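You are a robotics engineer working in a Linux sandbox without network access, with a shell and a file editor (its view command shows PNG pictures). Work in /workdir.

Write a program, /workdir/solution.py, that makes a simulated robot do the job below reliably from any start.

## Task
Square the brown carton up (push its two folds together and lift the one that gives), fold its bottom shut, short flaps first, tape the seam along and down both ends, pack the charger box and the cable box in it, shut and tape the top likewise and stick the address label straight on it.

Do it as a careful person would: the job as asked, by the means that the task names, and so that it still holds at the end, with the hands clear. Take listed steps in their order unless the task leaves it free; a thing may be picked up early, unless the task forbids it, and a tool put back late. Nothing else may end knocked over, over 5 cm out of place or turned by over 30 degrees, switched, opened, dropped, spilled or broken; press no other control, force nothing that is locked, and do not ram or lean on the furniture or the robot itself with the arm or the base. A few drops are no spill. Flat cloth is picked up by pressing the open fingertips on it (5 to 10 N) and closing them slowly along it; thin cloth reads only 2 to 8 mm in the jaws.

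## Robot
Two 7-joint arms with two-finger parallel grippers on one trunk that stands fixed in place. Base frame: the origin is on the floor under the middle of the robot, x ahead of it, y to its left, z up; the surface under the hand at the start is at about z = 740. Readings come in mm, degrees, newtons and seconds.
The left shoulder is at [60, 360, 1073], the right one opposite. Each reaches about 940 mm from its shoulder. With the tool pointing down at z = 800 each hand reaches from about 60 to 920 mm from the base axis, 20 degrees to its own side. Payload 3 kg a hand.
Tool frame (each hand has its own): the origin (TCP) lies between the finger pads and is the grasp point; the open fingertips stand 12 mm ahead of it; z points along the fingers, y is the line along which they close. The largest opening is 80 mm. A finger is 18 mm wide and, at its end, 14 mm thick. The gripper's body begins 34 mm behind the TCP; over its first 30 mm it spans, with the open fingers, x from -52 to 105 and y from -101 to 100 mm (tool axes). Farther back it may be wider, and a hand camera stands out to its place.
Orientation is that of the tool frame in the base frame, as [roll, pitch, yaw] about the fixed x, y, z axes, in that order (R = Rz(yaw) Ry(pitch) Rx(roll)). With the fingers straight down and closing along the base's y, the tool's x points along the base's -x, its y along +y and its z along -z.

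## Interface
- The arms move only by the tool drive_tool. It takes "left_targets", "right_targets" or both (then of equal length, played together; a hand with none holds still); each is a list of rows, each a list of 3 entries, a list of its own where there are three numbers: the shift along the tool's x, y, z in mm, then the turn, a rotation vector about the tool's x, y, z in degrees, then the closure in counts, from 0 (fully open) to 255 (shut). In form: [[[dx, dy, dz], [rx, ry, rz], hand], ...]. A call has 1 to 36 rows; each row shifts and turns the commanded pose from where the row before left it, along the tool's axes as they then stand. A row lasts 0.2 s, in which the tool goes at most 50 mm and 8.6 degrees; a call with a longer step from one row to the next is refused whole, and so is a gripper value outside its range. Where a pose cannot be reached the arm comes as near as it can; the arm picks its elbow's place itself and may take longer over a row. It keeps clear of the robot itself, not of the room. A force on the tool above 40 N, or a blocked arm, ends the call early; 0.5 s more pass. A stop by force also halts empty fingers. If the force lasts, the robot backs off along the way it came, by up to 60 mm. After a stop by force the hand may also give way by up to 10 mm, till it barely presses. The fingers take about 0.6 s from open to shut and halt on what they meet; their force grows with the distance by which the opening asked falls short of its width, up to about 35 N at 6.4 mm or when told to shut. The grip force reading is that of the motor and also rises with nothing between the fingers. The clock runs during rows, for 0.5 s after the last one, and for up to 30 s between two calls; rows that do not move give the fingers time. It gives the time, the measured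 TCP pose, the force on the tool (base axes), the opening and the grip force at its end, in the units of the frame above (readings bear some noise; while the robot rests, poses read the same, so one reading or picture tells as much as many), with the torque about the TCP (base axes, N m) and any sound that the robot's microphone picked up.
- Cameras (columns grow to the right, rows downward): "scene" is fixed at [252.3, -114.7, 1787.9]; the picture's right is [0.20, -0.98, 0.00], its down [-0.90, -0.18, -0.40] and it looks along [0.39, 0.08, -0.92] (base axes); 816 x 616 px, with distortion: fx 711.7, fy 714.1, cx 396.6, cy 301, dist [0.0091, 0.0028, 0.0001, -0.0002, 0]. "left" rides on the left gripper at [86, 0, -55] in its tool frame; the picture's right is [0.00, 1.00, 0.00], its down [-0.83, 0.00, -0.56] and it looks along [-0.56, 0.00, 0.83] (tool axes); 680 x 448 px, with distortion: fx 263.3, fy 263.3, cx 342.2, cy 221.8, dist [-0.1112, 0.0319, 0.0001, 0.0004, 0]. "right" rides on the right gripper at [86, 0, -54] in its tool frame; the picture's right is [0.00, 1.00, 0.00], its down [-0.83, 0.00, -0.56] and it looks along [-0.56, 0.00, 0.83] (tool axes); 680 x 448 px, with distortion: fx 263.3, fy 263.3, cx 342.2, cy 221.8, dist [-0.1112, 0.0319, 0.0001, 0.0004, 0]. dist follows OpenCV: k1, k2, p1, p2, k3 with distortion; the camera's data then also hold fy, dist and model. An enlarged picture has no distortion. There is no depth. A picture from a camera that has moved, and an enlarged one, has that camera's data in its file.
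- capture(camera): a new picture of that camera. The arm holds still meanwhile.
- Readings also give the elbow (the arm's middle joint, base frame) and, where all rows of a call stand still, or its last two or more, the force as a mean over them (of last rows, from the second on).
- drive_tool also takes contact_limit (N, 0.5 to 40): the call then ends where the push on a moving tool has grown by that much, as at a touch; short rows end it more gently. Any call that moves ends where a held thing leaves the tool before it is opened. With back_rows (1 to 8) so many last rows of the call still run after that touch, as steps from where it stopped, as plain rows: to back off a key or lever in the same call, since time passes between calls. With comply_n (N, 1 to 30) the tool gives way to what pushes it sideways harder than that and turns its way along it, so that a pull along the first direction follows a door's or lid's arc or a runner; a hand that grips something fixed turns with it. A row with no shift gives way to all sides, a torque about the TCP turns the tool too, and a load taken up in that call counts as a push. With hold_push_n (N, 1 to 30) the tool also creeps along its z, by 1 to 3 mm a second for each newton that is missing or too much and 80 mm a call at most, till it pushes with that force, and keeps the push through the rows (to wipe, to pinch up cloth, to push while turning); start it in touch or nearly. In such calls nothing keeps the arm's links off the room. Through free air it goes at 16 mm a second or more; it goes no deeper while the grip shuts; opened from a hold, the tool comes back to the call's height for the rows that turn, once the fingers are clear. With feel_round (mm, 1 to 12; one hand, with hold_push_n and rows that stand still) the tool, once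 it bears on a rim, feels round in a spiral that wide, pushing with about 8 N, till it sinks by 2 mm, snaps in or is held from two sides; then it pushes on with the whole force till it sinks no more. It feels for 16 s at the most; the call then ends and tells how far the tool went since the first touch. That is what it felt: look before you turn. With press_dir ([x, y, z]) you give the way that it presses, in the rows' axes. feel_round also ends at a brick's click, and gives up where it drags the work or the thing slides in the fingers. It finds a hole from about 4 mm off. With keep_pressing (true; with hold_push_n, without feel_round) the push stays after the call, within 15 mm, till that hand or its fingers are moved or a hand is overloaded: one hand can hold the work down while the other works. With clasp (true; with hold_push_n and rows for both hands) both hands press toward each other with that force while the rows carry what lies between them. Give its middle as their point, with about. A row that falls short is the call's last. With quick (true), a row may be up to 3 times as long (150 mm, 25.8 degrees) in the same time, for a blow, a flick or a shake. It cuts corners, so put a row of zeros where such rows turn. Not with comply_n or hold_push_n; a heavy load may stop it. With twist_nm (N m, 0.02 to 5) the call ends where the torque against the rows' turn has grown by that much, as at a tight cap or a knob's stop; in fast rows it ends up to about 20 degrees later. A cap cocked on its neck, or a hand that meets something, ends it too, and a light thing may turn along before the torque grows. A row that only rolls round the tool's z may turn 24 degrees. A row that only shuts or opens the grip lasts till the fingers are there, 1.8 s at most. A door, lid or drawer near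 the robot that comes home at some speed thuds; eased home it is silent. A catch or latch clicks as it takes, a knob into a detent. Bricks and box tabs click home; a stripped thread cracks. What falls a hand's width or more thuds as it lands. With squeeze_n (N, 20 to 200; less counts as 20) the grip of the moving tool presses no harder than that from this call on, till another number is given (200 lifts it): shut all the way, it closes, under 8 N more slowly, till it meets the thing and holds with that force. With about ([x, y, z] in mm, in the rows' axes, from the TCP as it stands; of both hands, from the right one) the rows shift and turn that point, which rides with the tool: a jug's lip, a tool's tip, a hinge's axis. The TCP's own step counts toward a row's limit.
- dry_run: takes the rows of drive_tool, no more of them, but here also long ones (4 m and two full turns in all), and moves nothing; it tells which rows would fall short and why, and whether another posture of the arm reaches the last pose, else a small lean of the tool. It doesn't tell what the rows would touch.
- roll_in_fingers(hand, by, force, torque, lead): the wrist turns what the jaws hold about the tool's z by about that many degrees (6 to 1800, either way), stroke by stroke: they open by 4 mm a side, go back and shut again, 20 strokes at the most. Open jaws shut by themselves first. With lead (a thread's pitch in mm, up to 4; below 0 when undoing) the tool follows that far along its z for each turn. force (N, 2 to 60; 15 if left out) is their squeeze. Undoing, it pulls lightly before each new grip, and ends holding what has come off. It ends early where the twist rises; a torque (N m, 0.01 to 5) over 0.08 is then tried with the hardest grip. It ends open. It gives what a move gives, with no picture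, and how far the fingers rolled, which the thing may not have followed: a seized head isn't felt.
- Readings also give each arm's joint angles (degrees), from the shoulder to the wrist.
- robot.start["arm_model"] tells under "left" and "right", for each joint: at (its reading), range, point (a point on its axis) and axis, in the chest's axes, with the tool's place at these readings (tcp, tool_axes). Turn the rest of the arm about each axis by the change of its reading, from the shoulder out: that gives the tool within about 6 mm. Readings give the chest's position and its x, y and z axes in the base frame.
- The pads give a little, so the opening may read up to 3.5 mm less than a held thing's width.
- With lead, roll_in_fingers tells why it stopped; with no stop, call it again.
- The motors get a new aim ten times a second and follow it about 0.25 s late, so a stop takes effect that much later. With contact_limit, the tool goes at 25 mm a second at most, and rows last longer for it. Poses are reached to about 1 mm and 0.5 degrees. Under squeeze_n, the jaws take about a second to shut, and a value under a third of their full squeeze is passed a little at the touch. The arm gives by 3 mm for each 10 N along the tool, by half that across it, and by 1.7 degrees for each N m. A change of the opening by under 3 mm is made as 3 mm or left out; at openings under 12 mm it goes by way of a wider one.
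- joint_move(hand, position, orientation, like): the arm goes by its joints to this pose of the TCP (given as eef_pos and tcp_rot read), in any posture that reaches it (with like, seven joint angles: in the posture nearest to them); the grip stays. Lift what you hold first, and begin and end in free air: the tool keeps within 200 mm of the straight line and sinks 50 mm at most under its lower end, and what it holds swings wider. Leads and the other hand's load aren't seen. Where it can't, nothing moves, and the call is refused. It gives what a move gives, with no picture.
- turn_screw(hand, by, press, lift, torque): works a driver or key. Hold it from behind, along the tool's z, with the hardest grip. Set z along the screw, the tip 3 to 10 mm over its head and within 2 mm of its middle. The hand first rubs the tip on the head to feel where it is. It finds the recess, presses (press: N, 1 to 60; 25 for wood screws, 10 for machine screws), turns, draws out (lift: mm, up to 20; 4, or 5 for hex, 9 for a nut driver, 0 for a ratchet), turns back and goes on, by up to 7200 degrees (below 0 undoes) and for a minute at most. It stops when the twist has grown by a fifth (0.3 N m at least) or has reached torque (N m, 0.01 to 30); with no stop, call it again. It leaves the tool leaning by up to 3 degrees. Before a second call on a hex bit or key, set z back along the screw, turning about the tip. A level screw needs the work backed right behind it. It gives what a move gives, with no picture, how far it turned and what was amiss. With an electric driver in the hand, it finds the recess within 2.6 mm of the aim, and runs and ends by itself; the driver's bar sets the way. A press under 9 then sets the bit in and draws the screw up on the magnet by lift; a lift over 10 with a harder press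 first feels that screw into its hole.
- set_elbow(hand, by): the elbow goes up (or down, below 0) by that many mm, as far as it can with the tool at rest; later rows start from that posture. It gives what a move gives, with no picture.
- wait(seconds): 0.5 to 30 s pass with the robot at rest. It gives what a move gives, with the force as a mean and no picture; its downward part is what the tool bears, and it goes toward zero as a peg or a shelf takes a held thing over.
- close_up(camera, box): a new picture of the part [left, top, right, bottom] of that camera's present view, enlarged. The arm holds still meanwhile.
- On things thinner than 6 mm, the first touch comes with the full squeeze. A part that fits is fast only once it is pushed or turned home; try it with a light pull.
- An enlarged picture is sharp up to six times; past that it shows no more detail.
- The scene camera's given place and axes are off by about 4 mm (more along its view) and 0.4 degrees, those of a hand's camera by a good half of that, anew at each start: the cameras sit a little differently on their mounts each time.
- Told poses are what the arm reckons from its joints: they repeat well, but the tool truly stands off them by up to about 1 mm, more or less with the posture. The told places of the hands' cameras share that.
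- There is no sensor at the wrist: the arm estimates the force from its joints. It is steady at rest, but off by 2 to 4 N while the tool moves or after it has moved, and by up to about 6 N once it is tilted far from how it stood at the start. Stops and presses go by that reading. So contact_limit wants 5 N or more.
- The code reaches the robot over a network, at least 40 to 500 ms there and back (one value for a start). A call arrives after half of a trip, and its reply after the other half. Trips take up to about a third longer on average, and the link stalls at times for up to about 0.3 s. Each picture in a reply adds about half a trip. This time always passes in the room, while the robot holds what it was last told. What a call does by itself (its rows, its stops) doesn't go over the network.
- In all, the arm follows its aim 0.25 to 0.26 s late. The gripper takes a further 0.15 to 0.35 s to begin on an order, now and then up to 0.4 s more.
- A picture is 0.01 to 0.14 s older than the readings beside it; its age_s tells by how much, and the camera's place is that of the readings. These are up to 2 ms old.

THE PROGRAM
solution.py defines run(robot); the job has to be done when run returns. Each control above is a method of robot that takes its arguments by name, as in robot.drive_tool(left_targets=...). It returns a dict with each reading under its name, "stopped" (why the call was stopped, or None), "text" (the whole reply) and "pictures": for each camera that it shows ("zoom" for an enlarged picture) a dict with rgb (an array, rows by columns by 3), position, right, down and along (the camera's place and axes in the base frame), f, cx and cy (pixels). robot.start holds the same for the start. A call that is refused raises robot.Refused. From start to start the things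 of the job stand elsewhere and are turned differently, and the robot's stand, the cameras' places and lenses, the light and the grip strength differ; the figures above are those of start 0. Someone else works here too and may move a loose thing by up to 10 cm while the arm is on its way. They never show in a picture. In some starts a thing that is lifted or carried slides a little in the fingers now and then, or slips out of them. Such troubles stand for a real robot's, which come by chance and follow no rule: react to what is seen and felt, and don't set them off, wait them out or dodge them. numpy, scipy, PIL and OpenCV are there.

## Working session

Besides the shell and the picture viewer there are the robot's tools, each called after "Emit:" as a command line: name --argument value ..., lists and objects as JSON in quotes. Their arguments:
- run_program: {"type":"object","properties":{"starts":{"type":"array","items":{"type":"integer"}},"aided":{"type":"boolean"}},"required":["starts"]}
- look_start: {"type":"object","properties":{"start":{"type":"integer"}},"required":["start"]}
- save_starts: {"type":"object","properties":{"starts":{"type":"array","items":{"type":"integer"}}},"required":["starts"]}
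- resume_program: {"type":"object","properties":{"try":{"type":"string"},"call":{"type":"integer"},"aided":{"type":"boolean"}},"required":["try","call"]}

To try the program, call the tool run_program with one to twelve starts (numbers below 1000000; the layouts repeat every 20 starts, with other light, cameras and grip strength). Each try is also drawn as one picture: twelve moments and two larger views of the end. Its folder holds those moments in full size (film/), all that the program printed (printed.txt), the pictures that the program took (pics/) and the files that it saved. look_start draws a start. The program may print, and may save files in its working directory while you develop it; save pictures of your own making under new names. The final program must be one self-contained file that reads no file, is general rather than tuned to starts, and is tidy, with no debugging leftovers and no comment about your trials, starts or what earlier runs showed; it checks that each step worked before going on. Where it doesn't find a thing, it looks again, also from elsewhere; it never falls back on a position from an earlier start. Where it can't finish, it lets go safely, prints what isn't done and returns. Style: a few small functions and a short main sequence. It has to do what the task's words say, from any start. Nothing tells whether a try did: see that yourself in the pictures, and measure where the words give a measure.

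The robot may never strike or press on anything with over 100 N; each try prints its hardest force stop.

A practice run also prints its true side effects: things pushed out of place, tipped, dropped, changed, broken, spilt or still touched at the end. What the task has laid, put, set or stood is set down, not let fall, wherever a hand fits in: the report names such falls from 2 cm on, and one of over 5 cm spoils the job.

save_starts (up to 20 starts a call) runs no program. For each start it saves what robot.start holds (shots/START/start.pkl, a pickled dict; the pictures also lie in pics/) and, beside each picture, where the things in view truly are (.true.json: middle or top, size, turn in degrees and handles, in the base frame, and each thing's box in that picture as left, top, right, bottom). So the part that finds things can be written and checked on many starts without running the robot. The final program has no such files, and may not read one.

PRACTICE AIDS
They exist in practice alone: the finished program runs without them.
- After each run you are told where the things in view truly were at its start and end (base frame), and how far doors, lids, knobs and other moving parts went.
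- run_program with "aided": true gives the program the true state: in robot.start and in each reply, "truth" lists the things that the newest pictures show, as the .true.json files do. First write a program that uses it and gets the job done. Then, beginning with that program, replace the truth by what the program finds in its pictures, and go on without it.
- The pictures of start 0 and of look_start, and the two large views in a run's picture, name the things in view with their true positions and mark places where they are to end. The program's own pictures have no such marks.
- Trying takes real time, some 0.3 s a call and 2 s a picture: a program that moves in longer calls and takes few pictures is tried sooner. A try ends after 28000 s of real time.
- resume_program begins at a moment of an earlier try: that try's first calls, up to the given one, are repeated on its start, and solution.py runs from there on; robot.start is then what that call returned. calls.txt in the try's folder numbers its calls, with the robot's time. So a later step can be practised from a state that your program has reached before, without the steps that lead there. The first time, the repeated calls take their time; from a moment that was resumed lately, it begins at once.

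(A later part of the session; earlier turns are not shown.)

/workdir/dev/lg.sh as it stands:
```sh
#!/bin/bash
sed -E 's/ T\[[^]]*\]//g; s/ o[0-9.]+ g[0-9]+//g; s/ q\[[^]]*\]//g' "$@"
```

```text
truly, at the start (base frame, mm): brown carton middle [688.0, -231.0, 742.0], turned -118.0 degrees; charger box middle [636.0, -27.0, 758.0], turned 107.0 degrees; brown carton inside top [649.0, -210.0, 813.0], turned -118.0 degrees; cable box middle [625.0, 156.0, 753.0], turned 114.0 degrees; address label middle [748.0, 156.0, 815.0], turned -74.0 degrees; brown carton back bottom flap middle [546.0, -313.0, 751.0], turned to 0.0 degrees (shut 90.0, open 0.0); brown carton right bottom flap middle [535.0, -342.0, 744.0], turned to -0.0 degrees (shut 90.0, open 0.0); brown carton back wall middle [622.0, -354.0, 751.0], turned to 178.0 degrees (shut 90.0, open 0.0); brown carton right wall middle [607.0, -381.0, 744.0], turned to 2.0 degrees (shut 90.0, open 0.0); brown carton front bottom flap middle [612.0, -190.0, 742.0], turned to 0.0 degrees (shut 90.0, open 0.0); brown carton left bottom flap middle [629.0, -165.0, 748.0], turned to 0.0 degrees (shut 90.0, open 0.0); brown carton right top flap middle [680.0, -420.0, 744.0], turned to -0.0 degrees (shut 90.0, open 0.0); brown carton back top flap middle [698.0, -395.0, 751.0], turned to 0.0 degrees (shut 90.0, open 0.0); brown carton left wall middle [702.0, -204.0, 748.0], turned to 2.0 degrees (shut 90.0, open 0.0); label feeder middle [773.0, 163.0, 777.0], turned -74.0 degrees; brown carton front top flap middle [764.0, -272.0, 742.0], turned to 0.0 degrees (shut 90.0, open 0.0)
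truly, at the end (base frame, mm): brown carton middle [534.0, 37.0, 861.0], turned 172.0 degrees; charger box middle [551.0, 244.0, 758.0], turned 90.0 degrees; brown carton inside top [524.0, -34.0, 906.0], turned 172.0 degrees; cable box middle [425.0, 244.0, 753.0], turned 89.0 degrees; address label middle [748.0, 156.0, 815.0], turned -74.0 degrees; brown carton back bottom flap middle [514.0, -70.0, 912.0], turned to 90.3 degrees (shut 90.0, open 0.0); brown carton back wall middle [509.0, -105.0, 861.0], turned to 92.1 degrees (shut 90.0, open 0.0); brown carton front bottom flap middle [529.0, 1.0, 912.0], turned to 90.4 degrees (shut 90.0, open 0.0); brown carton right bottom flap middle [456.0, -26.0, 907.0], turned to 91.5 degrees (shut 90.0, open 0.0); brown carton left bottom flap middle [587.0, -42.0, 908.0], turned to 91.0 degrees (shut 90.0, open 0.0); brown carton right wall middle [421.0, -20.0, 861.0], turned to 87.9 degrees (shut 90.0, open 0.0)
truly, parts that move: brown carton back bottom flap turns from 90 (shut) to 0 (open) degrees: 0 at the start, -56.2 to 90.5 on the way, 90.3 at the end; brown carton right bottom flap turns from 90 (shut) to 0 (open) degrees: -0 at the start, -0 to 158.4 on the way, 91.5 at the end; brown carton back wall turns from 90 (shut) to 0 (open) degrees: 178 at the start, 45 to 178 on the way, 92.1 at the end; brown carton right wall turns from 90 (shut) to 0 (open) degrees: 2 at the start, 2 to 135 on the way, 87.9 at the end; brown carton front bottom flap turns from 90 (shut) to 0 (open) degrees: 0 at the start, -62.3 to 90.4 on the way, 90.4 at the end; brown carton left bottom flap turns from 90 (shut) to 0 (open) degrees: 0 at the start, 0 to 150.8 on the way, 91 at the end; brown carton right top flap turns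 from 90 (shut) to 0 (open) degrees: -0 at the start, -0 to -0 on the way, -0 at the end; brown carton back top flap turns from 90 (shut) to 0 (open) degrees: 0 at the start, -1.4 to 1.6 on the way, 0.5 at the end
shut_and_tape: stopped in row 7 (right hand): the held thing left the tool; the commanded pose is now the measured one
shut_and_tape: practice drop
shut_and_tape: the flap is not in the jaws
shut_and_tape: the flap is not in the jaws
shut_and_tape: the flap is not in the jaws
shut_and_tape: the flap is not in the jaws
shut_and_tape: the flap is not in the jaws
shut_and_tape: the flap is not in the jaws
shut_and_tape: the flap is not in the jaws
GAVE UP shutting and taping the bottom

start 316: the program ran to its end; ended at 1150 s after 509 calls; force stops 0; side effects: pc gun on the floor; picture: runs/069_start316/film.png
truly, at the start (base frame, mm): brown carton middle [562.0, -201.0, 742.0], turned -116.0 degrees; charger box middle [678.0, -17.0, 758.0], turned -112.0 degrees; brown carton inside top [522.0, -182.0, 813.0], turned -116.0 degrees; cable box middle [555.0, 198.0, 753.0], turned -86.0 degrees; address label middle [759.0, 140.0, 815.0], turned -109.0 degrees; brown carton back bottom flap middle [423.0, -289.0, 751.0], turned to 0.0 degrees (shut 90.0, open 0.0); brown carton back wall middle [500.0, -327.0, 751.0], turned to 178.0 degrees (shut 90.0, open 0.0); brown carton front bottom flap middle [485.0, -163.0, 742.0], turned to 0.0 degrees (shut 90.0, open 0.0); brown carton left bottom flap middle [501.0, -138.0, 748.0], turned to 0.0 degrees (shut 90.0, open 0.0); brown carton left wall middle [575.0, -174.0, 748.0], turned to 2.0 degrees (shut 90.0, open 0.0); brown carton right bottom flap middle [413.0, -317.0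, 744.0], turned to -0.0 degrees (shut 90.0, open 0.0); brown carton right wall middle [487.0, -354.0, 744.0], turned to 2.0 degrees (shut 90.0, open 0.0); brown carton back top flap middle [578.0, -365.0, 751.0], turned to 0.0 degrees (shut 90.0, open 0.0); brown carton front top flap middle [640.0, -239.0, 742.0], turned to 0.0 degrees (shut 90.0, open 0.0); brown carton left top flap middle [649.0, -211.0, 748.0], turned to 0.0 degrees (shut 90.0, open 0.0); brown carton right top flap middle [561.0, -390.0, 744.0], turned to -0.0 degrees (shut 90.0, open 0.0)
truly, at the end (base frame, mm): brown carton middle [502.0, 159.0, 861.0], turned 172.0 degrees; charger box middle [546.0, 244.0, 758.0], turned -90.0 degrees; brown carton inside top [492.0, 88.0, 906.0], turned 172.0 degrees; cable box middle [422.0, 245.0, 753.0], turned -90.0 degrees; address label middle [759.0, 140.0, 815.0], turned -109.0 degrees; brown carton front bottom flap middle [497.0, 124.0, 912.0], turned to 90.3 degrees (shut 90.0, open 0.0); brown carton right bottom flap middle [423.0, 97.0, 908.0], turned to 90.0 degrees (shut 90.0, open 0.0); brown carton right wall middle [388.0, 103.0, 861.0], turned to 87.5 degrees (shut 90.0, open 0.0); brown carton back bottom flap middle [481.0, 53.0, 912.0], turned to 90.2 degrees (shut 90.0, open 0.0); brown carton left bottom flap middle [555.0, 81.0, 908.0], turned to 90.0 degrees (shut 90.0, open 0.0); brown carton left wall middle [590.0, 74.0, 861.0], turned to 87.5 degrees (shut 90.0, open 0.0); brown carton back wall middle [476.0, 18.0, 861.0], turned to 92.5 degrees (shut 90.0, open 0.0); brown carton right top flap middle [388.0, 103.0, 779.0], turned to 0.0 degrees (shut 90.0, open 0.0)
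truly, parts that move: brown carton back bottom flap turns from 90 (shut) to 0 (open) degrees: 0 at the start, -57.2 to 90.4 on the way, 90.2 at the end; brown carton back wall turns from 90 (shut) to 0 (open) degrees: 178 at the start, 45 to 178 on the way, 92.5 at the end; brown carton front bottom flap turns from 90 (shut) to 0 (open) degrees: 0 at the start, -58.5 to 90.4 on the way, 90.3 at the end; brown carton left bottom flap turns from 90 (shut) to 0 (open) degrees: 0 at the start, 0 to 154.8 on the way, 90 at the end; brown carton left wall turns from 90 (shut) to 0 (open) degrees: 2 at the start, 2 to 135 on the way, 87.5 at the end; brown carton right bottom flap turns from 90 (shut) to 0 (open) degrees: -0 at the start, -0 to 153.9 on the way, 90 at the end; brown carton right wall turns from 90 (shut) to 0 (open) degrees: 2 at the start, 2 to 135 on the way, 87.5 at the end; brown carton back top flap turns from 90 (shut) to 0 (open) degrees: 0 at the start, -0.6 to 19.2 on the way, 3.7 at the end
shut_and_tape: practice drop
shut_and_tape: stopped in row 8 (right hand): the held thing left the tool; the commanded pose is now the measured one
shut_and_tape: practice drop
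shut_and_tape: the right hand cannot reach
shut_and_tape: the right hand cannot reach
shut_and_tape: the right hand cannot reach
shut_and_tape: the right hand cannot reach
shut_and_tape: the right hand cannot reach
shut_and_tape: nothing of the kind "gun" is to be seen
GAVE UP shutting and taping the bottom

start 317: the program ran to its end; ended at 985 s after 462 calls; force stops 1, the hardest at 40 N; side effects: none; picture: runs/069_start317/film.png
truly, at the start (base frame, mm): brown carton middle [714.0, -132.0, 742.0], turned 153.0 degrees; charger box middle [745.0, 94.0, 758.0], turned -85.0 degrees; brown carton inside top [735.0, -93.0, 813.0], turned 153.0 degrees; cable box middle [757.0, 239.0, 753.0], turned 6.0 degrees; address label middle [860.0, 173.0, 815.0], turned -113.0 degrees; brown carton back top flap middle [550.0, -144.0, 751.0], turned to 0.0 degrees (shut 90.0, open 0.0); brown carton front top flap middle [674.0, -209.0, 742.0], turned to 0.0 degrees (shut 90.0, open 0.0); brown carton left top flap middle [703.0, -219.0, 748.0], turned to 0.0 degrees (shut 90.0, open 0.0); brown carton right top flap middle [525.0, -127.0, 744.0], turned to -0.0 degrees (shut 90.0, open 0.0); brown carton back wall middle [590.0, -68.0, 751.0], turned to 178.0 degrees (shut 90.0, open 0.0); brown carton left wall middle [741.0, -146.0, 748.0], turned to 2.0 degrees (shut 90.0, open 0.0); brown carton right wall middle [563.0, -54.0, 744.0], turned to 2.0 degrees (shut 90.0, open 0.0); brown carton back bottom flap middle [630.0, 9.0, 751.0], turned to 0.0 degrees (shut 90.0, open 0.0); brown carton front bottom flap middle [754.0, -56.0, 742.0], turned to 0.0 degrees (shut 90.0, open 0.0); brown carton left bottom flap middle [779.0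, -73.0, 748.0], turned to 0.0 degrees (shut 90.0, open 0.0); brown carton right bottom flap middle [601.0, 19.0, 744.0], turned to -0.0 degrees (shut 90.0, open 0.0)
truly, at the end (base frame, mm): brown carton middle [502.0, 157.0, 861.0], turned 170.0 degrees; charger box middle [550.0, 247.0, 758.0], turned -89.0 degrees; brown carton inside top [490.0, 86.0, 906.0], turned 170.0 degrees; cable box middle [426.0, 247.0, 753.0], turned 91.0 degrees; address label middle [860.0, 173.0, 815.0], turned -113.0 degrees; brown carton front bottom flap middle [497.0, 129.0, 934.0], turned to 51.5 degrees (shut 90.0, open 0.0); brown carton right bottom flap middle [422.0, 97.0, 909.0], turned to 88.8 degrees (shut 90.0, open 0.0); brown carton back bottom flap middle [477.0, 44.0, 934.0], turned to 53.1 degrees (shut 90.0, open 0.0); brown carton right wall middle [387.0, 104.0, 861.0], turned to 87.8 degrees (shut 90.0, open 0.0); brown carton left bottom flap middle [553.0, 76.0, 909.0], turned to 89.3 degrees (shut 90.0, open 0.0); brown carton left wall middle [588.0, 69.0, 861.0], turned to 87.8 degrees (shut 90.0, open 0.0); brown carton back wall middle [472.0, 16.0, 861.0], turned to 92.2 degrees (shut 90.0, open 0.0); brown carton right top flap middle [387.0, 104.0, 779.0], turned to 0.0 degrees (shut 90.0, open 0.0)
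truly, parts that move: brown carton back top flap turns from 90 (shut) to 0 (open) degrees: 0 at the start, -0.7 to 1.3 on the way, -0.5 at the end; brown carton front top flap turns from 90 (shut) to 0 (open) degrees: 0 at the start, 0 to 2.4 on the way, 1.9 at the end; brown carton left top flap turns from 90 (shut) to 0 (open) degrees: 0 at the start, 0 to 7.3 on the way, 0.8 at the end; brown carton right top flap turns from 90 (shut) to 0 (open) degrees: -0 at the start, -0 to -0 on the way, 0 at the end; brown carton back wall turns from 90 (shut) to 0 (open) degrees: 178 at the start, 45 to 178 on the way, 92.2 at the end; brown carton left wall turns from 90 (shut) to 0 (open) degrees: 2 at the start, 2 to 135 on the way, 87.8 at the end; brown carton right wall turns from 90 (shut) to 0 (open) degrees: 2 at the start, 2 to 135 on the way, 87.8 at the end; brown carton back bottom flap turns from 90 (shut) to 0 (open) degrees: 0 at the start, -60.4 to 90.4 on the way, 53.1 at the end
shut_and_tape: the tape gun has slipped in the jaws
shut_and_tape: practice drop
shut_and_tape: the tape gun has slipped in the jaws
shut_and_tape: practice drop
shut_and_tape: the right hand cannot reach
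shut_and_tape: the right hand cannot reach
shut_and_tape: the right hand cannot reach
shut_and_tape: the right hand cannot reach
shut_and_tape: the right hand cannot reach
GAVE UP shutting and taping the bottom

start 318: the program ran to its end; ended at 627 s after 282 calls; force stops 3, the hardest at 54 N; side effects: none; picture: runs/069_start318/film.png
truly, at the start (base frame, mm): charger box middle [480.0, 192.0, 758.0], turned -118.0 degrees; brown carton inside top [592.0, 42.0, 813.0], turned -166.0 degrees; cable box middle [508.0, 335.0, 753.0], turned -173.0 degrees; address label middle [836.0, 187.0, 815.0], turned -73.0 degrees; brown carton back wall middle [467.0, -36.0, 751.0], turned to 178.0 degrees (shut 90.0, open 0.0); brown carton right wall middle [438.0, -43.0, 744.0], turned to 2.0 degrees (shut 90.0, open 0.0); brown carton back top flap middle [488.0, -119.0, 751.0], turned to 0.0 degrees (shut 90.0, open 0.0); brown carton right top flap middle [458.0, -123.0, 744.0], turned to -0.0 degrees (shut 90.0, open 0.0); brown carton back bottom flap middle [446.0, 48.0, 751.0], turned to 0.0 degrees (shut 90.0, open 0.0); brown carton right bottom flap middle [418.0, 37.0, 744.0], turned to -0.0 degrees (shut 90.0, open 0.0); brown carton front top flap middle [624.0, -85.0, 742.0], turned to 0.0 degrees (shut 90.0, open 0.0); brown carton front bottom flap middle [582.0, 82.0, 742.0], turned to 0.0 degrees (shut 90.0, open 0.0); brown carton left wall middle [632.0, 6.0, 748.0], turned to 2.0 degrees (shut 90.0, open 0.0); brown carton left top flap middle [652.0, -74.0, 748.0], turned to 0.0 degrees (shut 90.0, open 0.0); brown carton left bottom flap middle [612.0, 86.0, 748.0], turned to 0.0 degrees (shut 90.0, open 0.0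)
truly, at the end (base frame, mm): brown carton middle [537.0, 40.0, 861.0], turned 171.0 degrees; charger box middle [428.0, 244.0, 758.0], turned -90.0 degrees; brown carton inside top [525.0, -31.0, 906.0], turned 171.0 degrees; cable box middle [551.0, 244.0, 753.0], turned -90.0 degrees; address label middle [836.0, 187.0, 815.0], turned -73.0 degrees; red tape gun middle [541.0, -101.0, 1001.0], turned 152.0 degrees; brown carton back bottom flap middle [517.0, -67.0, 912.0], turned to 90.3 degrees (shut 90.0, open 0.0); brown carton back wall middle [511.0, -102.0, 861.0], turned to 91.1 degrees (shut 90.0, open 0.0); brown carton front bottom flap middle [531.0, 4.0, 914.0], turned to 87.4 degrees (shut 90.0, open 0.0); brown carton right bottom flap middle [459.0, -21.0, 908.0], turned to 90.0 degrees (shut 90.0, open 0.0); brown carton left bottom flap middle [590.0, -41.0, 908.0], turned to 90.0 degrees (shut 90.0, open 0.0); brown carton right wall middle [424.0, -15.0, 861.0], turned to 88.9 degrees (shut 90.0, open 0.0)
truly, parts that move: brown carton back wall turns from 90 (shut) to 0 (open) degrees: 178 at the start, 45 to 178 on the way, 91.1 at the end; brown carton right wall turns from 90 (shut) to 0 (open) degrees: 2 at the start, 2 to 135 on the way, 88.9 at the end; brown carton back top flap turns from 90 (shut) to 0 (open) degrees: 0 at the start, 0 to 2.7 on the way, 1 at the end; brown carton right top flap turns from 90 (shut) to 0 (open) degrees: -0 at the start, -0 to -0 on the way, -0 at the end; brown carton back bottom flap turns from 90 (shut) to 0 (open) degrees: 0 at the start, -61.2 to 90.5 on the way, 90.3 at the end; brown carton right bottom flap turns from 90 (shut) to 0 (open) degrees: -0 at the start, -0 to 155.3 on the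 way, 90 at the end; brown carton front top flap turns from 90 (shut) to 0 (open) degrees: 0 at the start, -0.4 to 0.7 on the way, -0.4 at the end; brown carton front bottom flap turns from 90 (shut) to 0 (open) degrees: 0 at the start, -57.8 to 88.4 on the way, 87.4 at the end
shut_and_tape: practice drop
shut_and_tape: stopped in row 7 (right hand): the force on the tool changed by as much as was asked; the commanded pose now lies on the row's line, as far along as the tool got
shut_and_tape: stopped in row 7 (right hand): the force on the tool changed by as much as was asked; the commanded pose now lies on the row's line, as far along as the tool got
shut_and_tape: stopped in row 7 (right hand): the force on the tool changed by as much as was asked; the commanded pose now lies on the row's line, as far along as the tool got
shut_and_tape: stopped in row 7 (right hand): the force on the tool changed by as much as was asked; the commanded pose now lies on the row's line, as far along as the tool got
shut_and_tape: stopped in row 2 (right hand): the force on the tool passed its limit at 40 N (the readings are from after the stop); the commanded pose is now the measured one
shut_and_tape: stopped in row 7 (right hand): the force on the tool changed by as much as was asked; the commanded pose now lies on the row's line, as far along as the tool got
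shut_and_tape: stopped in row 3 (right hand): the force on the tool passed its limit at 54 N (the readings are from after the stop); the commanded pose is now the measured one
shut_and_tape: stopped in row 3 (right hand): the force on the tool passed its limit at 44 N (the readings are from after the stop); the commanded pose is now the measured one
GAVE UP shutting and taping the bottom

start 319: the program ran to its end; ended at 1041 s after 464 calls; force stops 1, the hardest at 40 N; side effects: none; picture: runs/069_start319/film.png
truly, at the start (base frame, mm): brown carton middle [664.0, -143.0, 742.0], turned -153.0 degrees; charger box middle [685.0, 84.0, 758.0], turned 145.0 degrees; brown carton inside top [643.0, -104.0, 813.0], turned -153.0 degrees; cable box middle [565.0, 226.0, 753.0], turned 127.0 degrees; address label middle [840.0, 136.0, 815.0], turned -78.0 degrees; brown carton back top flap middle [578.0, -284.0, 751.0], turned to 0.0 degrees (shut 90.0, open 0.0); brown carton right top flap middle [549.0, -294.0, 744.0], turned to -0.0 degrees (shut 90.0, open 0.0); brown carton back wall middle [539.0, -207.0, 751.0], turned to 178.0 degrees (shut 90.0, open 0.0); brown carton right wall middle [512.0, -221.0, 744.0], turned to 2.0 degrees (shut 90.0, open 0.0); brown carton front top flap middle [703.0, -220.0, 742.0], turned to 0.0 degrees (shut 90.0, open 0.0); brown carton left top flap middle [728.0, -203.0, 748.0], turned to 0.0 degrees (shut 90.0, open 0.0); brown carton back bottom flap middle [500.0, -130.0, 751.0], turned to 0.0 degrees (shut 90.0, open 0.0); brown carton left wall middle [690.0, -130.0, 748.0], turned to 2.0 degrees (shut 90.0, open 0.0); brown carton right bottom flap middle [475.0, -147.0, 744.0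], turned to -0.0 degrees (shut 90.0, open 0.0); label feeder middle [866.0, 141.0, 777.0], turned -78.0 degrees; brown carton front bottom flap middle [624.0, -67.0, 742.0], turned to 0.0 degrees (shut 90.0, open 0.0)
truly, at the end (base frame, mm): brown carton middle [527.0, 44.0, 861.0], turned 178.0 degrees; charger box middle [551.0, 246.0, 758.0], turned 90.0 degrees; brown carton inside top [524.0, -28.0, 906.0], turned 178.0 degrees; cable box middle [426.0, 245.0, 753.0], turned 90.0 degrees; address label middle [840.0, 136.0, 815.0], turned -78.0 degrees; brown carton back bottom flap middle [516.0, -64.0, 912.0], turned to 90.3 degrees (shut 90.0, open 0.0); brown carton back wall middle [515.0, -100.0, 861.0], turned to 92.6 degrees (shut 90.0, open 0.0); brown carton front bottom flap middle [525.0, 8.0, 912.0], turned to 90.3 degrees (shut 90.0, open 0.0); brown carton right bottom flap middle [455.0, -27.0, 908.0], turned to 91.2 degrees (shut 90.0, open 0.0); brown carton left bottom flap middle [587.0, -29.0, 908.0], turned to 90.0 degrees (shut 90.0, open 0.0); brown carton right wall middle [419.0, -24.0, 861.0], turned to 87.4 degrees (shut 90.0, open 0.0)
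truly, parts that move: brown carton back top flap turns from 90 (shut) to 0 (open) degrees: 0 at the start, -1.2 to 2 on the way, 0.3 at the end; brown carton right top flap turns from 90 (shut) to 0 (open) degrees: -0 at the start, -0 to -0 on the way, -0 at the end; brown carton back wall turns from 90 (shut) to 0 (open) degrees: 178 at the start, 45 to 178 on the way, 92.6 at the end; brown carton right wall turns from 90 (shut) to 0 (open) degrees: 2 at the start, 2 to 135 on the way, 87.4 at the end; brown carton front top flap turns from 90 (shut) to 0 (open) degrees: 0 at the start, 0 to 1.8 on the way, 0.1 at the end; brown carton left top flap turns from 90 (shut) to 0 (open) degrees: 0 at the start, -0.7 to 0 on the way, -0.5 at the end; brown carton back bottom flap turns from 90 (shut) to 0 (open) degrees: 0 at the start, -59.2 to 90.5 on the way, 90.3 at the end; brown carton left wall turns from 90 (shut) to 0 (open) degrees: 2 at the start, 2 to 135 on the way, 87.4 at the end
park_box: stopped in row 4 (left hand): the held thing left the tool; the commanded pose is now the measured one
shut_and_tape: practice drop
shut_and_tape: the right hand cannot reach
shut_and_tape: practice drop
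shut_and_tape: stopped in row 4 (right hand): the force on the tool passed its limit at 40 N (the readings are from after the stop); the commanded pose is now the measured one
DONE

start 320: the program ran to its end; ended at 678 s after 264 calls; force stops 0; side effects: none; picture: runs/069_start320/film.png
truly, at the start (base frame, mm): charger box middle [569.0, 279.0, 758.0], turned 1.0 degrees; brown carton inside top [663.0, 0.0, 813.0], turned -174.0 degrees; cable box middle [619.0, 157.0, 753.0], turned -54.0 degrees; address label middle [745.0, 169.0, 815.0], turned -89.0 degrees; brown carton back top flap middle [537.0, -145.0, 751.0], turned to 0.0 degrees (shut 90.0, open 0.0); brown carton back wall middle [528.0, -59.0, 751.0], turned to 178.0 degrees (shut 90.0, open 0.0); brown carton front top flap middle [676.0, -130.0, 742.0], turned to 0.0 degrees (shut 90.0, open 0.0); brown carton left top flap middle [706.0, -123.0, 748.0], turned to 0.0 degrees (shut 90.0, open 0.0); brown carton back bottom flap middle [520.0, 27.0, 751.0], turned to 0.0 degrees (shut 90.0, open 0.0); brown carton right bottom flap middle [490.0, 20.0, 744.0], turned to -0.0 degrees (shut 90.0, open 0.0); brown carton left wall middle [698.0, -41.0, 748.0], turned to 2.0 degrees (shut 90.0, open 0.0); red tape gun middle [570.0, -416.0, 769.0], turned 28.0 degrees; brown carton front bottom flap middle [659.0, 41.0, 742.0], turned to 0.0 degrees (shut 90.0, open 0.0); brown carton left bottom flap middle [689.0, 41.0, 748.0], turned to 0.0 degrees (shut 90.0, open 0.0); label feeder middle [771.0, 170.0, 777.0], turned -89.0 degrees; leaflet middle [925.0, -284.0, 873.0], turned -84.0 degrees
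truly, at the end (base frame, mm): brown carton middle [502.0, 157.0, 861.0], turned 172.0 degrees; charger box middle [422.0, 244.0, 758.0], turned 90.0 degrees; brown carton inside top [491.0, 86.0, 906.0], turned 172.0 degrees; cable box middle [553.0, 245.0, 753.0], turned -90.0 degrees; address label middle [745.0, 169.0, 815.0], turned -89.0 degrees; brown carton front bottom flap middle [498.0, 130.0, 936.0], turned to 48.4 degrees (shut 90.0, open 0.0); brown carton right bottom flap middle [422.0, 94.0, 908.0], turned to 89.8 degrees (shut 90.0, open 0.0); brown carton back bottom flap middle [478.0, 44.0, 934.0], turned to 52.9 degrees (shut 90.0, open 0.0); brown carton right wall middle [387.0, 101.0, 861.0], turned to 87.2 degrees (shut 90.0, open 0.0); brown carton left bottom flap middle [554.0, 78.0, 909.0], turned to 89.1 degrees (shut 90.0, open 0.0); brown carton left wall middle [589.0, 71.0, 861.0], turned to 87.2 degrees (shut 90.0, open 0.0); brown carton back wall middle [474.0, 16.0, 861.0], turned to 92.8 degrees (shut 90.0, open 0.0); brown carton right top flap middle [387.0, 101.0, 779.0], turned to -0.0 degrees (shut 90.0, open 0.0)
truly, parts that move: brown carton back top flap turns from 90 (shut) to 0 (open) degrees: 0 at the start, -1 to 2.4 on the way, -0.7 at the end; brown carton back wall turns from 90 (shut) to 0 (open) degrees: 178 at the start, 45 to 178 on the way, 92.8 at the end; brown carton front top flap turns from 90 (shut) to 0 (open) degrees: 0 at the start, -0.2 to 2 on the way, 2 at the end; brown carton left top flap turns from 90 (shut) to 0 (open) degrees: 0 at the start, 0 to 7.5 on the way, 0.9 at the end; brown carton back bottom flap turns from 90 (shut) to 0 (open) degrees: 0 at the start, -58.2 to 90.4 on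 the way, 52.9 at the end; brown carton right bottom flap turns from 90 (shut) to 0 (open) degrees: -0 at the start, -0 to 154.8 on the way, 89.8 at the end; brown carton left wall turns from 90 (shut) to 0 (open) degrees: 2 at the start, 2 to 135 on the way, 87.2 at the end; brown carton front bottom flap turns from 90 (shut) to 0 (open) degrees: 0 at the start, -62.7 to 87.6 on the way, 48.4 at the end
shut_and_tape: practice drop
shut_and_tape: the right hand cannot reach
shut_and_tape: the right hand cannot reach
shut_and_tape: the right hand cannot reach
shut_and_tape: the right hand cannot reach
shut_and_tape: the right hand cannot reach
shut_and_tape: the right hand cannot reach
shut_and_tape: the right hand cannot reach
shut_and_tape: the right hand cannot reach
GAVE UP shutting and taping the bottom

start 321: the program ran to its end; ended at 901 s after 371 calls; force stops 0; side effects: none; picture: runs/069_start321/film.png
truly, at the start (base frame, mm): brown carton middle [629.0, -121.0, 742.0], turned -107.0 degrees; charger box middle [653.0, 101.0, 758.0], turned -41.0 degrees; brown carton inside top [586.0, -108.0, 813.0], turned -107.0 degrees; cable box middle [710.0, 241.0, 753.0], turned -124.0 degrees; address label middle [876.0, 153.0, 815.0], turned -79.0 degrees; brown carton back top flap middle [671.0, -279.0, 751.0], turned to 0.0 degrees (shut 90.0, open 0.0); brown carton back wall middle [588.0, -254.0, 751.0], turned to 178.0 degrees (shut 90.0, open 0.0); brown carton right top flap middle [659.0, -307.0, 744.0], turned to -0.0 degrees (shut 90.0, open 0.0); brown carton right wall middle [580.0, -284.0, 744.0], turned to 2.0 degrees (shut 90.0, open 0.0); brown carton back bottom flap middle [506.0, -230.0, 751.0],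 turned to 0.0 degrees (shut 90.0, open 0.0); brown carton right bottom flap middle [501.0, -260.0, 744.0], turned to -0.0 degrees (shut 90.0, open 0.0); brown carton front top flap middle [711.0, -145.0, 742.0], turned to 0.0 degrees (shut 90.0, open 0.0); red tape gun middle [645.0, -484.0, 769.0], turned 7.0 degrees; brown carton left top flap middle [716.0, -115.0, 748.0], turned to 0.0 degrees (shut 90.0, open 0.0); brown carton left wall middle [637.0, -92.0, 748.0], turned to 2.0 degrees (shut 90.0, open 0.0); brown carton front bottom flap middle [546.0, -96.0, 742.0], turned to 0.0 degrees (shut 90.0, open 0.0)
truly, at the end (base frame, mm): brown carton middle [535.0, 36.0, 861.0], turned 173.0 degrees; charger box middle [423.0, 245.0, 758.0], turned -90.0 degrees; brown carton inside top [527.0, -35.0, 906.0], turned 173.0 degrees; cable box middle [550.0, 245.0, 753.0], turned -90.0 degrees; address label middle [876.0, 153.0, 815.0], turned -79.0 degrees; brown carton back bottom flap middle [517.0, -71.0, 912.0], turned to 90.4 degrees (shut 90.0, open 0.0); brown carton back wall middle [512.0, -106.0, 861.0], turned to 92.6 degrees (shut 90.0, open 0.0); brown carton front bottom flap middle [531.0, 0.0, 912.0], turned to 90.4 degrees (shut 90.0, open 0.0); brown carton right bottom flap middle [458.0, -29.0, 907.0], turned to 91.7 degrees (shut 90.0, open 0.0); brown carton left bottom flap middle [590.0, -41.0, 908.0], turned to 90.9 degrees (shut 90.0, open 0.0); red tape gun middle [645.0, -479.0, 769.0], turned 9.0 degrees; brown carton right wall middle [423.0, -23.0, 861.0], turned to 87.4 degrees (shut 90.0, open 0.0); brown carton back top flap middle [513.0, -105.0, 775.0], turned to 1.9 degrees (shut 90.0, open 0.0)
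truly, parts that move: brown carton back top flap turns from 90 (shut) to 0 (open) degrees: 0 at the start, -1 to 15.3 on the way, 1.9 at the end; brown carton back wall turns from 90 (shut) to 0 (open) degrees: 178 at the start, 45 to 178 on the way, 92.6 at the end; brown carton right top flap turns from 90 (shut) to 0 (open) degrees: -0 at the start, -0 to -0 on the way, -0 at the end; brown carton right wall turns from 90 (shut) to 0 (open) degrees: 2 at the start, 2 to 135 on the way, 87.4 at the end; brown carton back bottom flap turns from 90 (shut) to 0 (open) degrees: 0 at the start, -56.8 to 90.5 on the way, 90.4 at the end; brown carton right bottom flap turns from 90 (shut) to 0 (open) degrees: -0 at the start, -0 to 156.5 on the way, 91.7 at the end; brown carton front top flap turns from 90 (shut) to 0 (open) degrees: 0 at the start, -1.4 to 2 on the way, 0.2 at the end; brown carton left top flap turns from 90 (shut) to 0 (open) degrees: 0 at the start, 0 to 0 on the way, -0 at the end
shut_and_tape: practice drop
shut_and_tape: practice drop
DONE
```

```bash
cd /workdir/dev; for s in 310 311 312 313 314 315 316 317 318 319 320 321; do echo "--- $s"; ./lg.sh ../runs/069_start$s/log.txt | sed -n '/== 10/,$p' | grep -E '^@.*gun|DROP|HITCH' | sed -E "s/ t[0-9]+ r gun//; s/ iou.*//; s/HITCH \[.*'([a-z_]+):[0-9]+'\]/H \1/; s/the right hand //; s/the tape gun //; s/practice drop//; s/stopped in.*/stop/" | head -11 | tr '\n' ';' | cut -c1-520; echo; done
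```

```text
--- 310
@153 564,-434,34,0;DROP 118 ['lay_tape'] [ 471.  -26. 1109.];H roll ;@190 NONE;H slide_carton the carton does not follow the fingers;@248 NONE;@264 NONE;@266 NONE;@268 221,-80,-11,90;@270 204,-41,-8,90;H bring is not in the jaws;

--- 311
@167 685,-619,-8,0;DROP 66 ['lay_tape'] [ 754.  -72. 1020.];H roll ;@190 790,-119,-178,90;@204 794,-124,170,90;H bring cannot reach;@212 787,-120,-178,90;@214 782,-121,170,90;H bring cannot reach;@222 787,-120,-178,90;@224 797,-124,170,90;

--- 312
@155 529,-564,18,0;DROP 89 ['lay_tape'] [ 682.  -59. 1121.];H roll ;@180 818,-85,-177,90;@182 951,-296,-115,90;@184 832,-90,-152,90;@186 951,-292,-117,90;@188 831,-91,-153,90;@190 950,-294,-117,90;@192 832,-91,-153,90;H bring nothing of the kind "gun" is to be seen;

--- 313
@152 582,-535,11,0;DROP 125 ['lay_tape'] [ 443.  -20. 1117.];H roll ;@187 NONE;@204 NONE;@206 NONE;@208 240,235,61,0;@210 185,135,-74,90;@212 176,114,-83,90;H bring cannot reach;@220 NONE;

--- 314
@146 677,-504,28,0;DROP 175 ['lay_tape'] [ 319.   -0. 1021.];H roll ;@188 271,-19,152,0;H slide_carton the carton does not follow the fingers;@241 272,-15,171,0;H slide_carton the carton does not follow the fingers;@295 481,174,67,90;H slide_carton the carton does not follow the fingers;@348 477,166,68,90;H bring stop;

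--- 315
@146 672,-565,-12,0;H roll stop;@168 602,-326,-53,0;@170 603,-325,-53,0;@180 545,-409,0,0;@182 544,-409,1,0;@212 672,-564,-11,0;DROP 142 ['lay_tape'] [ 312.    5. 1078.];H roll ;@247 665,-137,4,0;H slide_carton the flap is not in the jaws;

--- 316
@145 623,-528,-6,0;DROP 35 ['lay_tape'] [ 446. -346.  934.];H roll ;@168 612,-349,-173,90;@170 613,-343,-175,90;@181 589,-340,166,0;@183 588,-340,165,0;@193 542,-408,76,0;@203 540,-405,0,0;@205 539,-405,0,0;@233 624,-524,-6,0;

--- 317
@158 695,-442,18,0;H shut_and_tape has slipped in the jaws;@183 546,-409,1,0;@185 547,-408,1,0;@187 548,-408,1,0;@215 694,-442,19,0;DROP 45 ['lay_tape'] [ 582. -344.  940.];H roll ;@238 444,-321,162,90;@240 469,-324,173,90;@251 684,-360,168,0;

--- 318
@147 715,-436,-2,0;DROP 97 ['lay_tape'] [ 654.  -51. 1121.];H roll ;@173 612,34,-160,90;H slide_carton stop;@187 607,34,-160,90;H slide_carton stop;@201 609,36,-160,90;H slide_carton stop;@216 608,38,-160,90;H slide_carton stop;

--- 319
@171 830,-490,-1,0;DROP 81 ['lay_tape'] [ 742.  -69. 1056.];H roll ;@196 894,-270,36,90;@198 820,-224,112,180;@200 818,-224,113,180;@210 567,-442,116,180;@220 541,-412,25,180;@230 545,-410,-0,180;H flip_gun cannot reach;@276 565,-378,1,0;

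--- 320
@149 571,-415,29,0;DROP 57 ['lay_tape'] [ 760.  -67. 1021.];H roll ;@172 785,-91,-174,90;@186 772,-91,172,90;H bring cannot reach;@194 786,-90,-174,90;@196 771,-91,172,90;H bring cannot reach;@204 784,-90,-174,90;@206 772,-91,172,90;

--- 321
@150 645,-482,8,0;DROP 47 ['lay_tape'] [ 666. -304.  968.];H roll ;@173 537,-287,172,90;@187 545,-286,174,90;@198 665,-346,156,0;@200 665,-346,157,0;@209 581,-425,157,0;@219 540,-410,67,0;@229 541,-408,1,0;@231 542,-408,1,0;
```

```bash
cd /workdir/dev; for s in 311 313 316 317 319 320; do grep -m1 -B3 'HITCH.*cannot reach' ../runs/069_start$s/log.txt | tail -2 | sed -E 's/ F\[[^]]*\] T\[[^]]*\]//' | cut -c1-250 | head -1; done; ls ../runs/069_start310/film | head -20
```

```text
#205 t484 grip_gun:1010 R[776,-123,1003] o80.0 g0 q[8,64,29,29,-19,100,30] right hand out of reach, approached as far as the arm can: row 4 (row 4: the arm is stretched; short by 7.0 mm and 2.0 degrees)
#213 t481 grip_gun:1010 R[162,131,1035] o80.0 g0 q[11,-3,68,124,0,66,116] right hand out of reach, approached as far as the arm can: row 6 (row 6: the arm would meet the other arm; short by 9.0 mm and 8.0 degrees)
#385 t916 grip_gun:1010 R[153,-175,1004] o69.9 g0 q[117,-98,-50,174,-51,103,73] right hand out of reach, approached as far as the arm can: row 6 (row 6: joint 2, 4 at its end (1 is at the shoulder); short by 18.0 mm and 8.0 degrees)
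#414 t888 grip_gun:1010 R[772,-76,1006] o80.0 g0 q[16,62,13,30,-5,95,32] right hand out of reach, approached as far as the arm can: row 4 (row 4: the arm is stretched; short by 16.0 mm and 4.0 degrees)
#240 t546 flip_gun:1107 R[430,-394,882] o22.0 g18 q[60,-29,-83,163,-75,24,46] right hand out of reach, approached as far as the arm can: row 23 (row 23: the arm would meet the robot's body; short by 12.0 mm and 1.0 degrees)
#187 t490 grip_gun:1010 R[760,-92,998] o80.0 g0 q[12,65,25,26,-16,102,31] right hand out of reach, approached as far as the arm can: row 5 (row 5: the arm is stretched; short by 27.0 mm and 7.0 degrees)
00_0s.png
01_42s.png
02_80s.png
03_120s.png
04_171s.png
05_250s.png
06_390s.png
07_543s.png
08_712s.png
09_832s.png
10_974s.png
11_1105s.png
```

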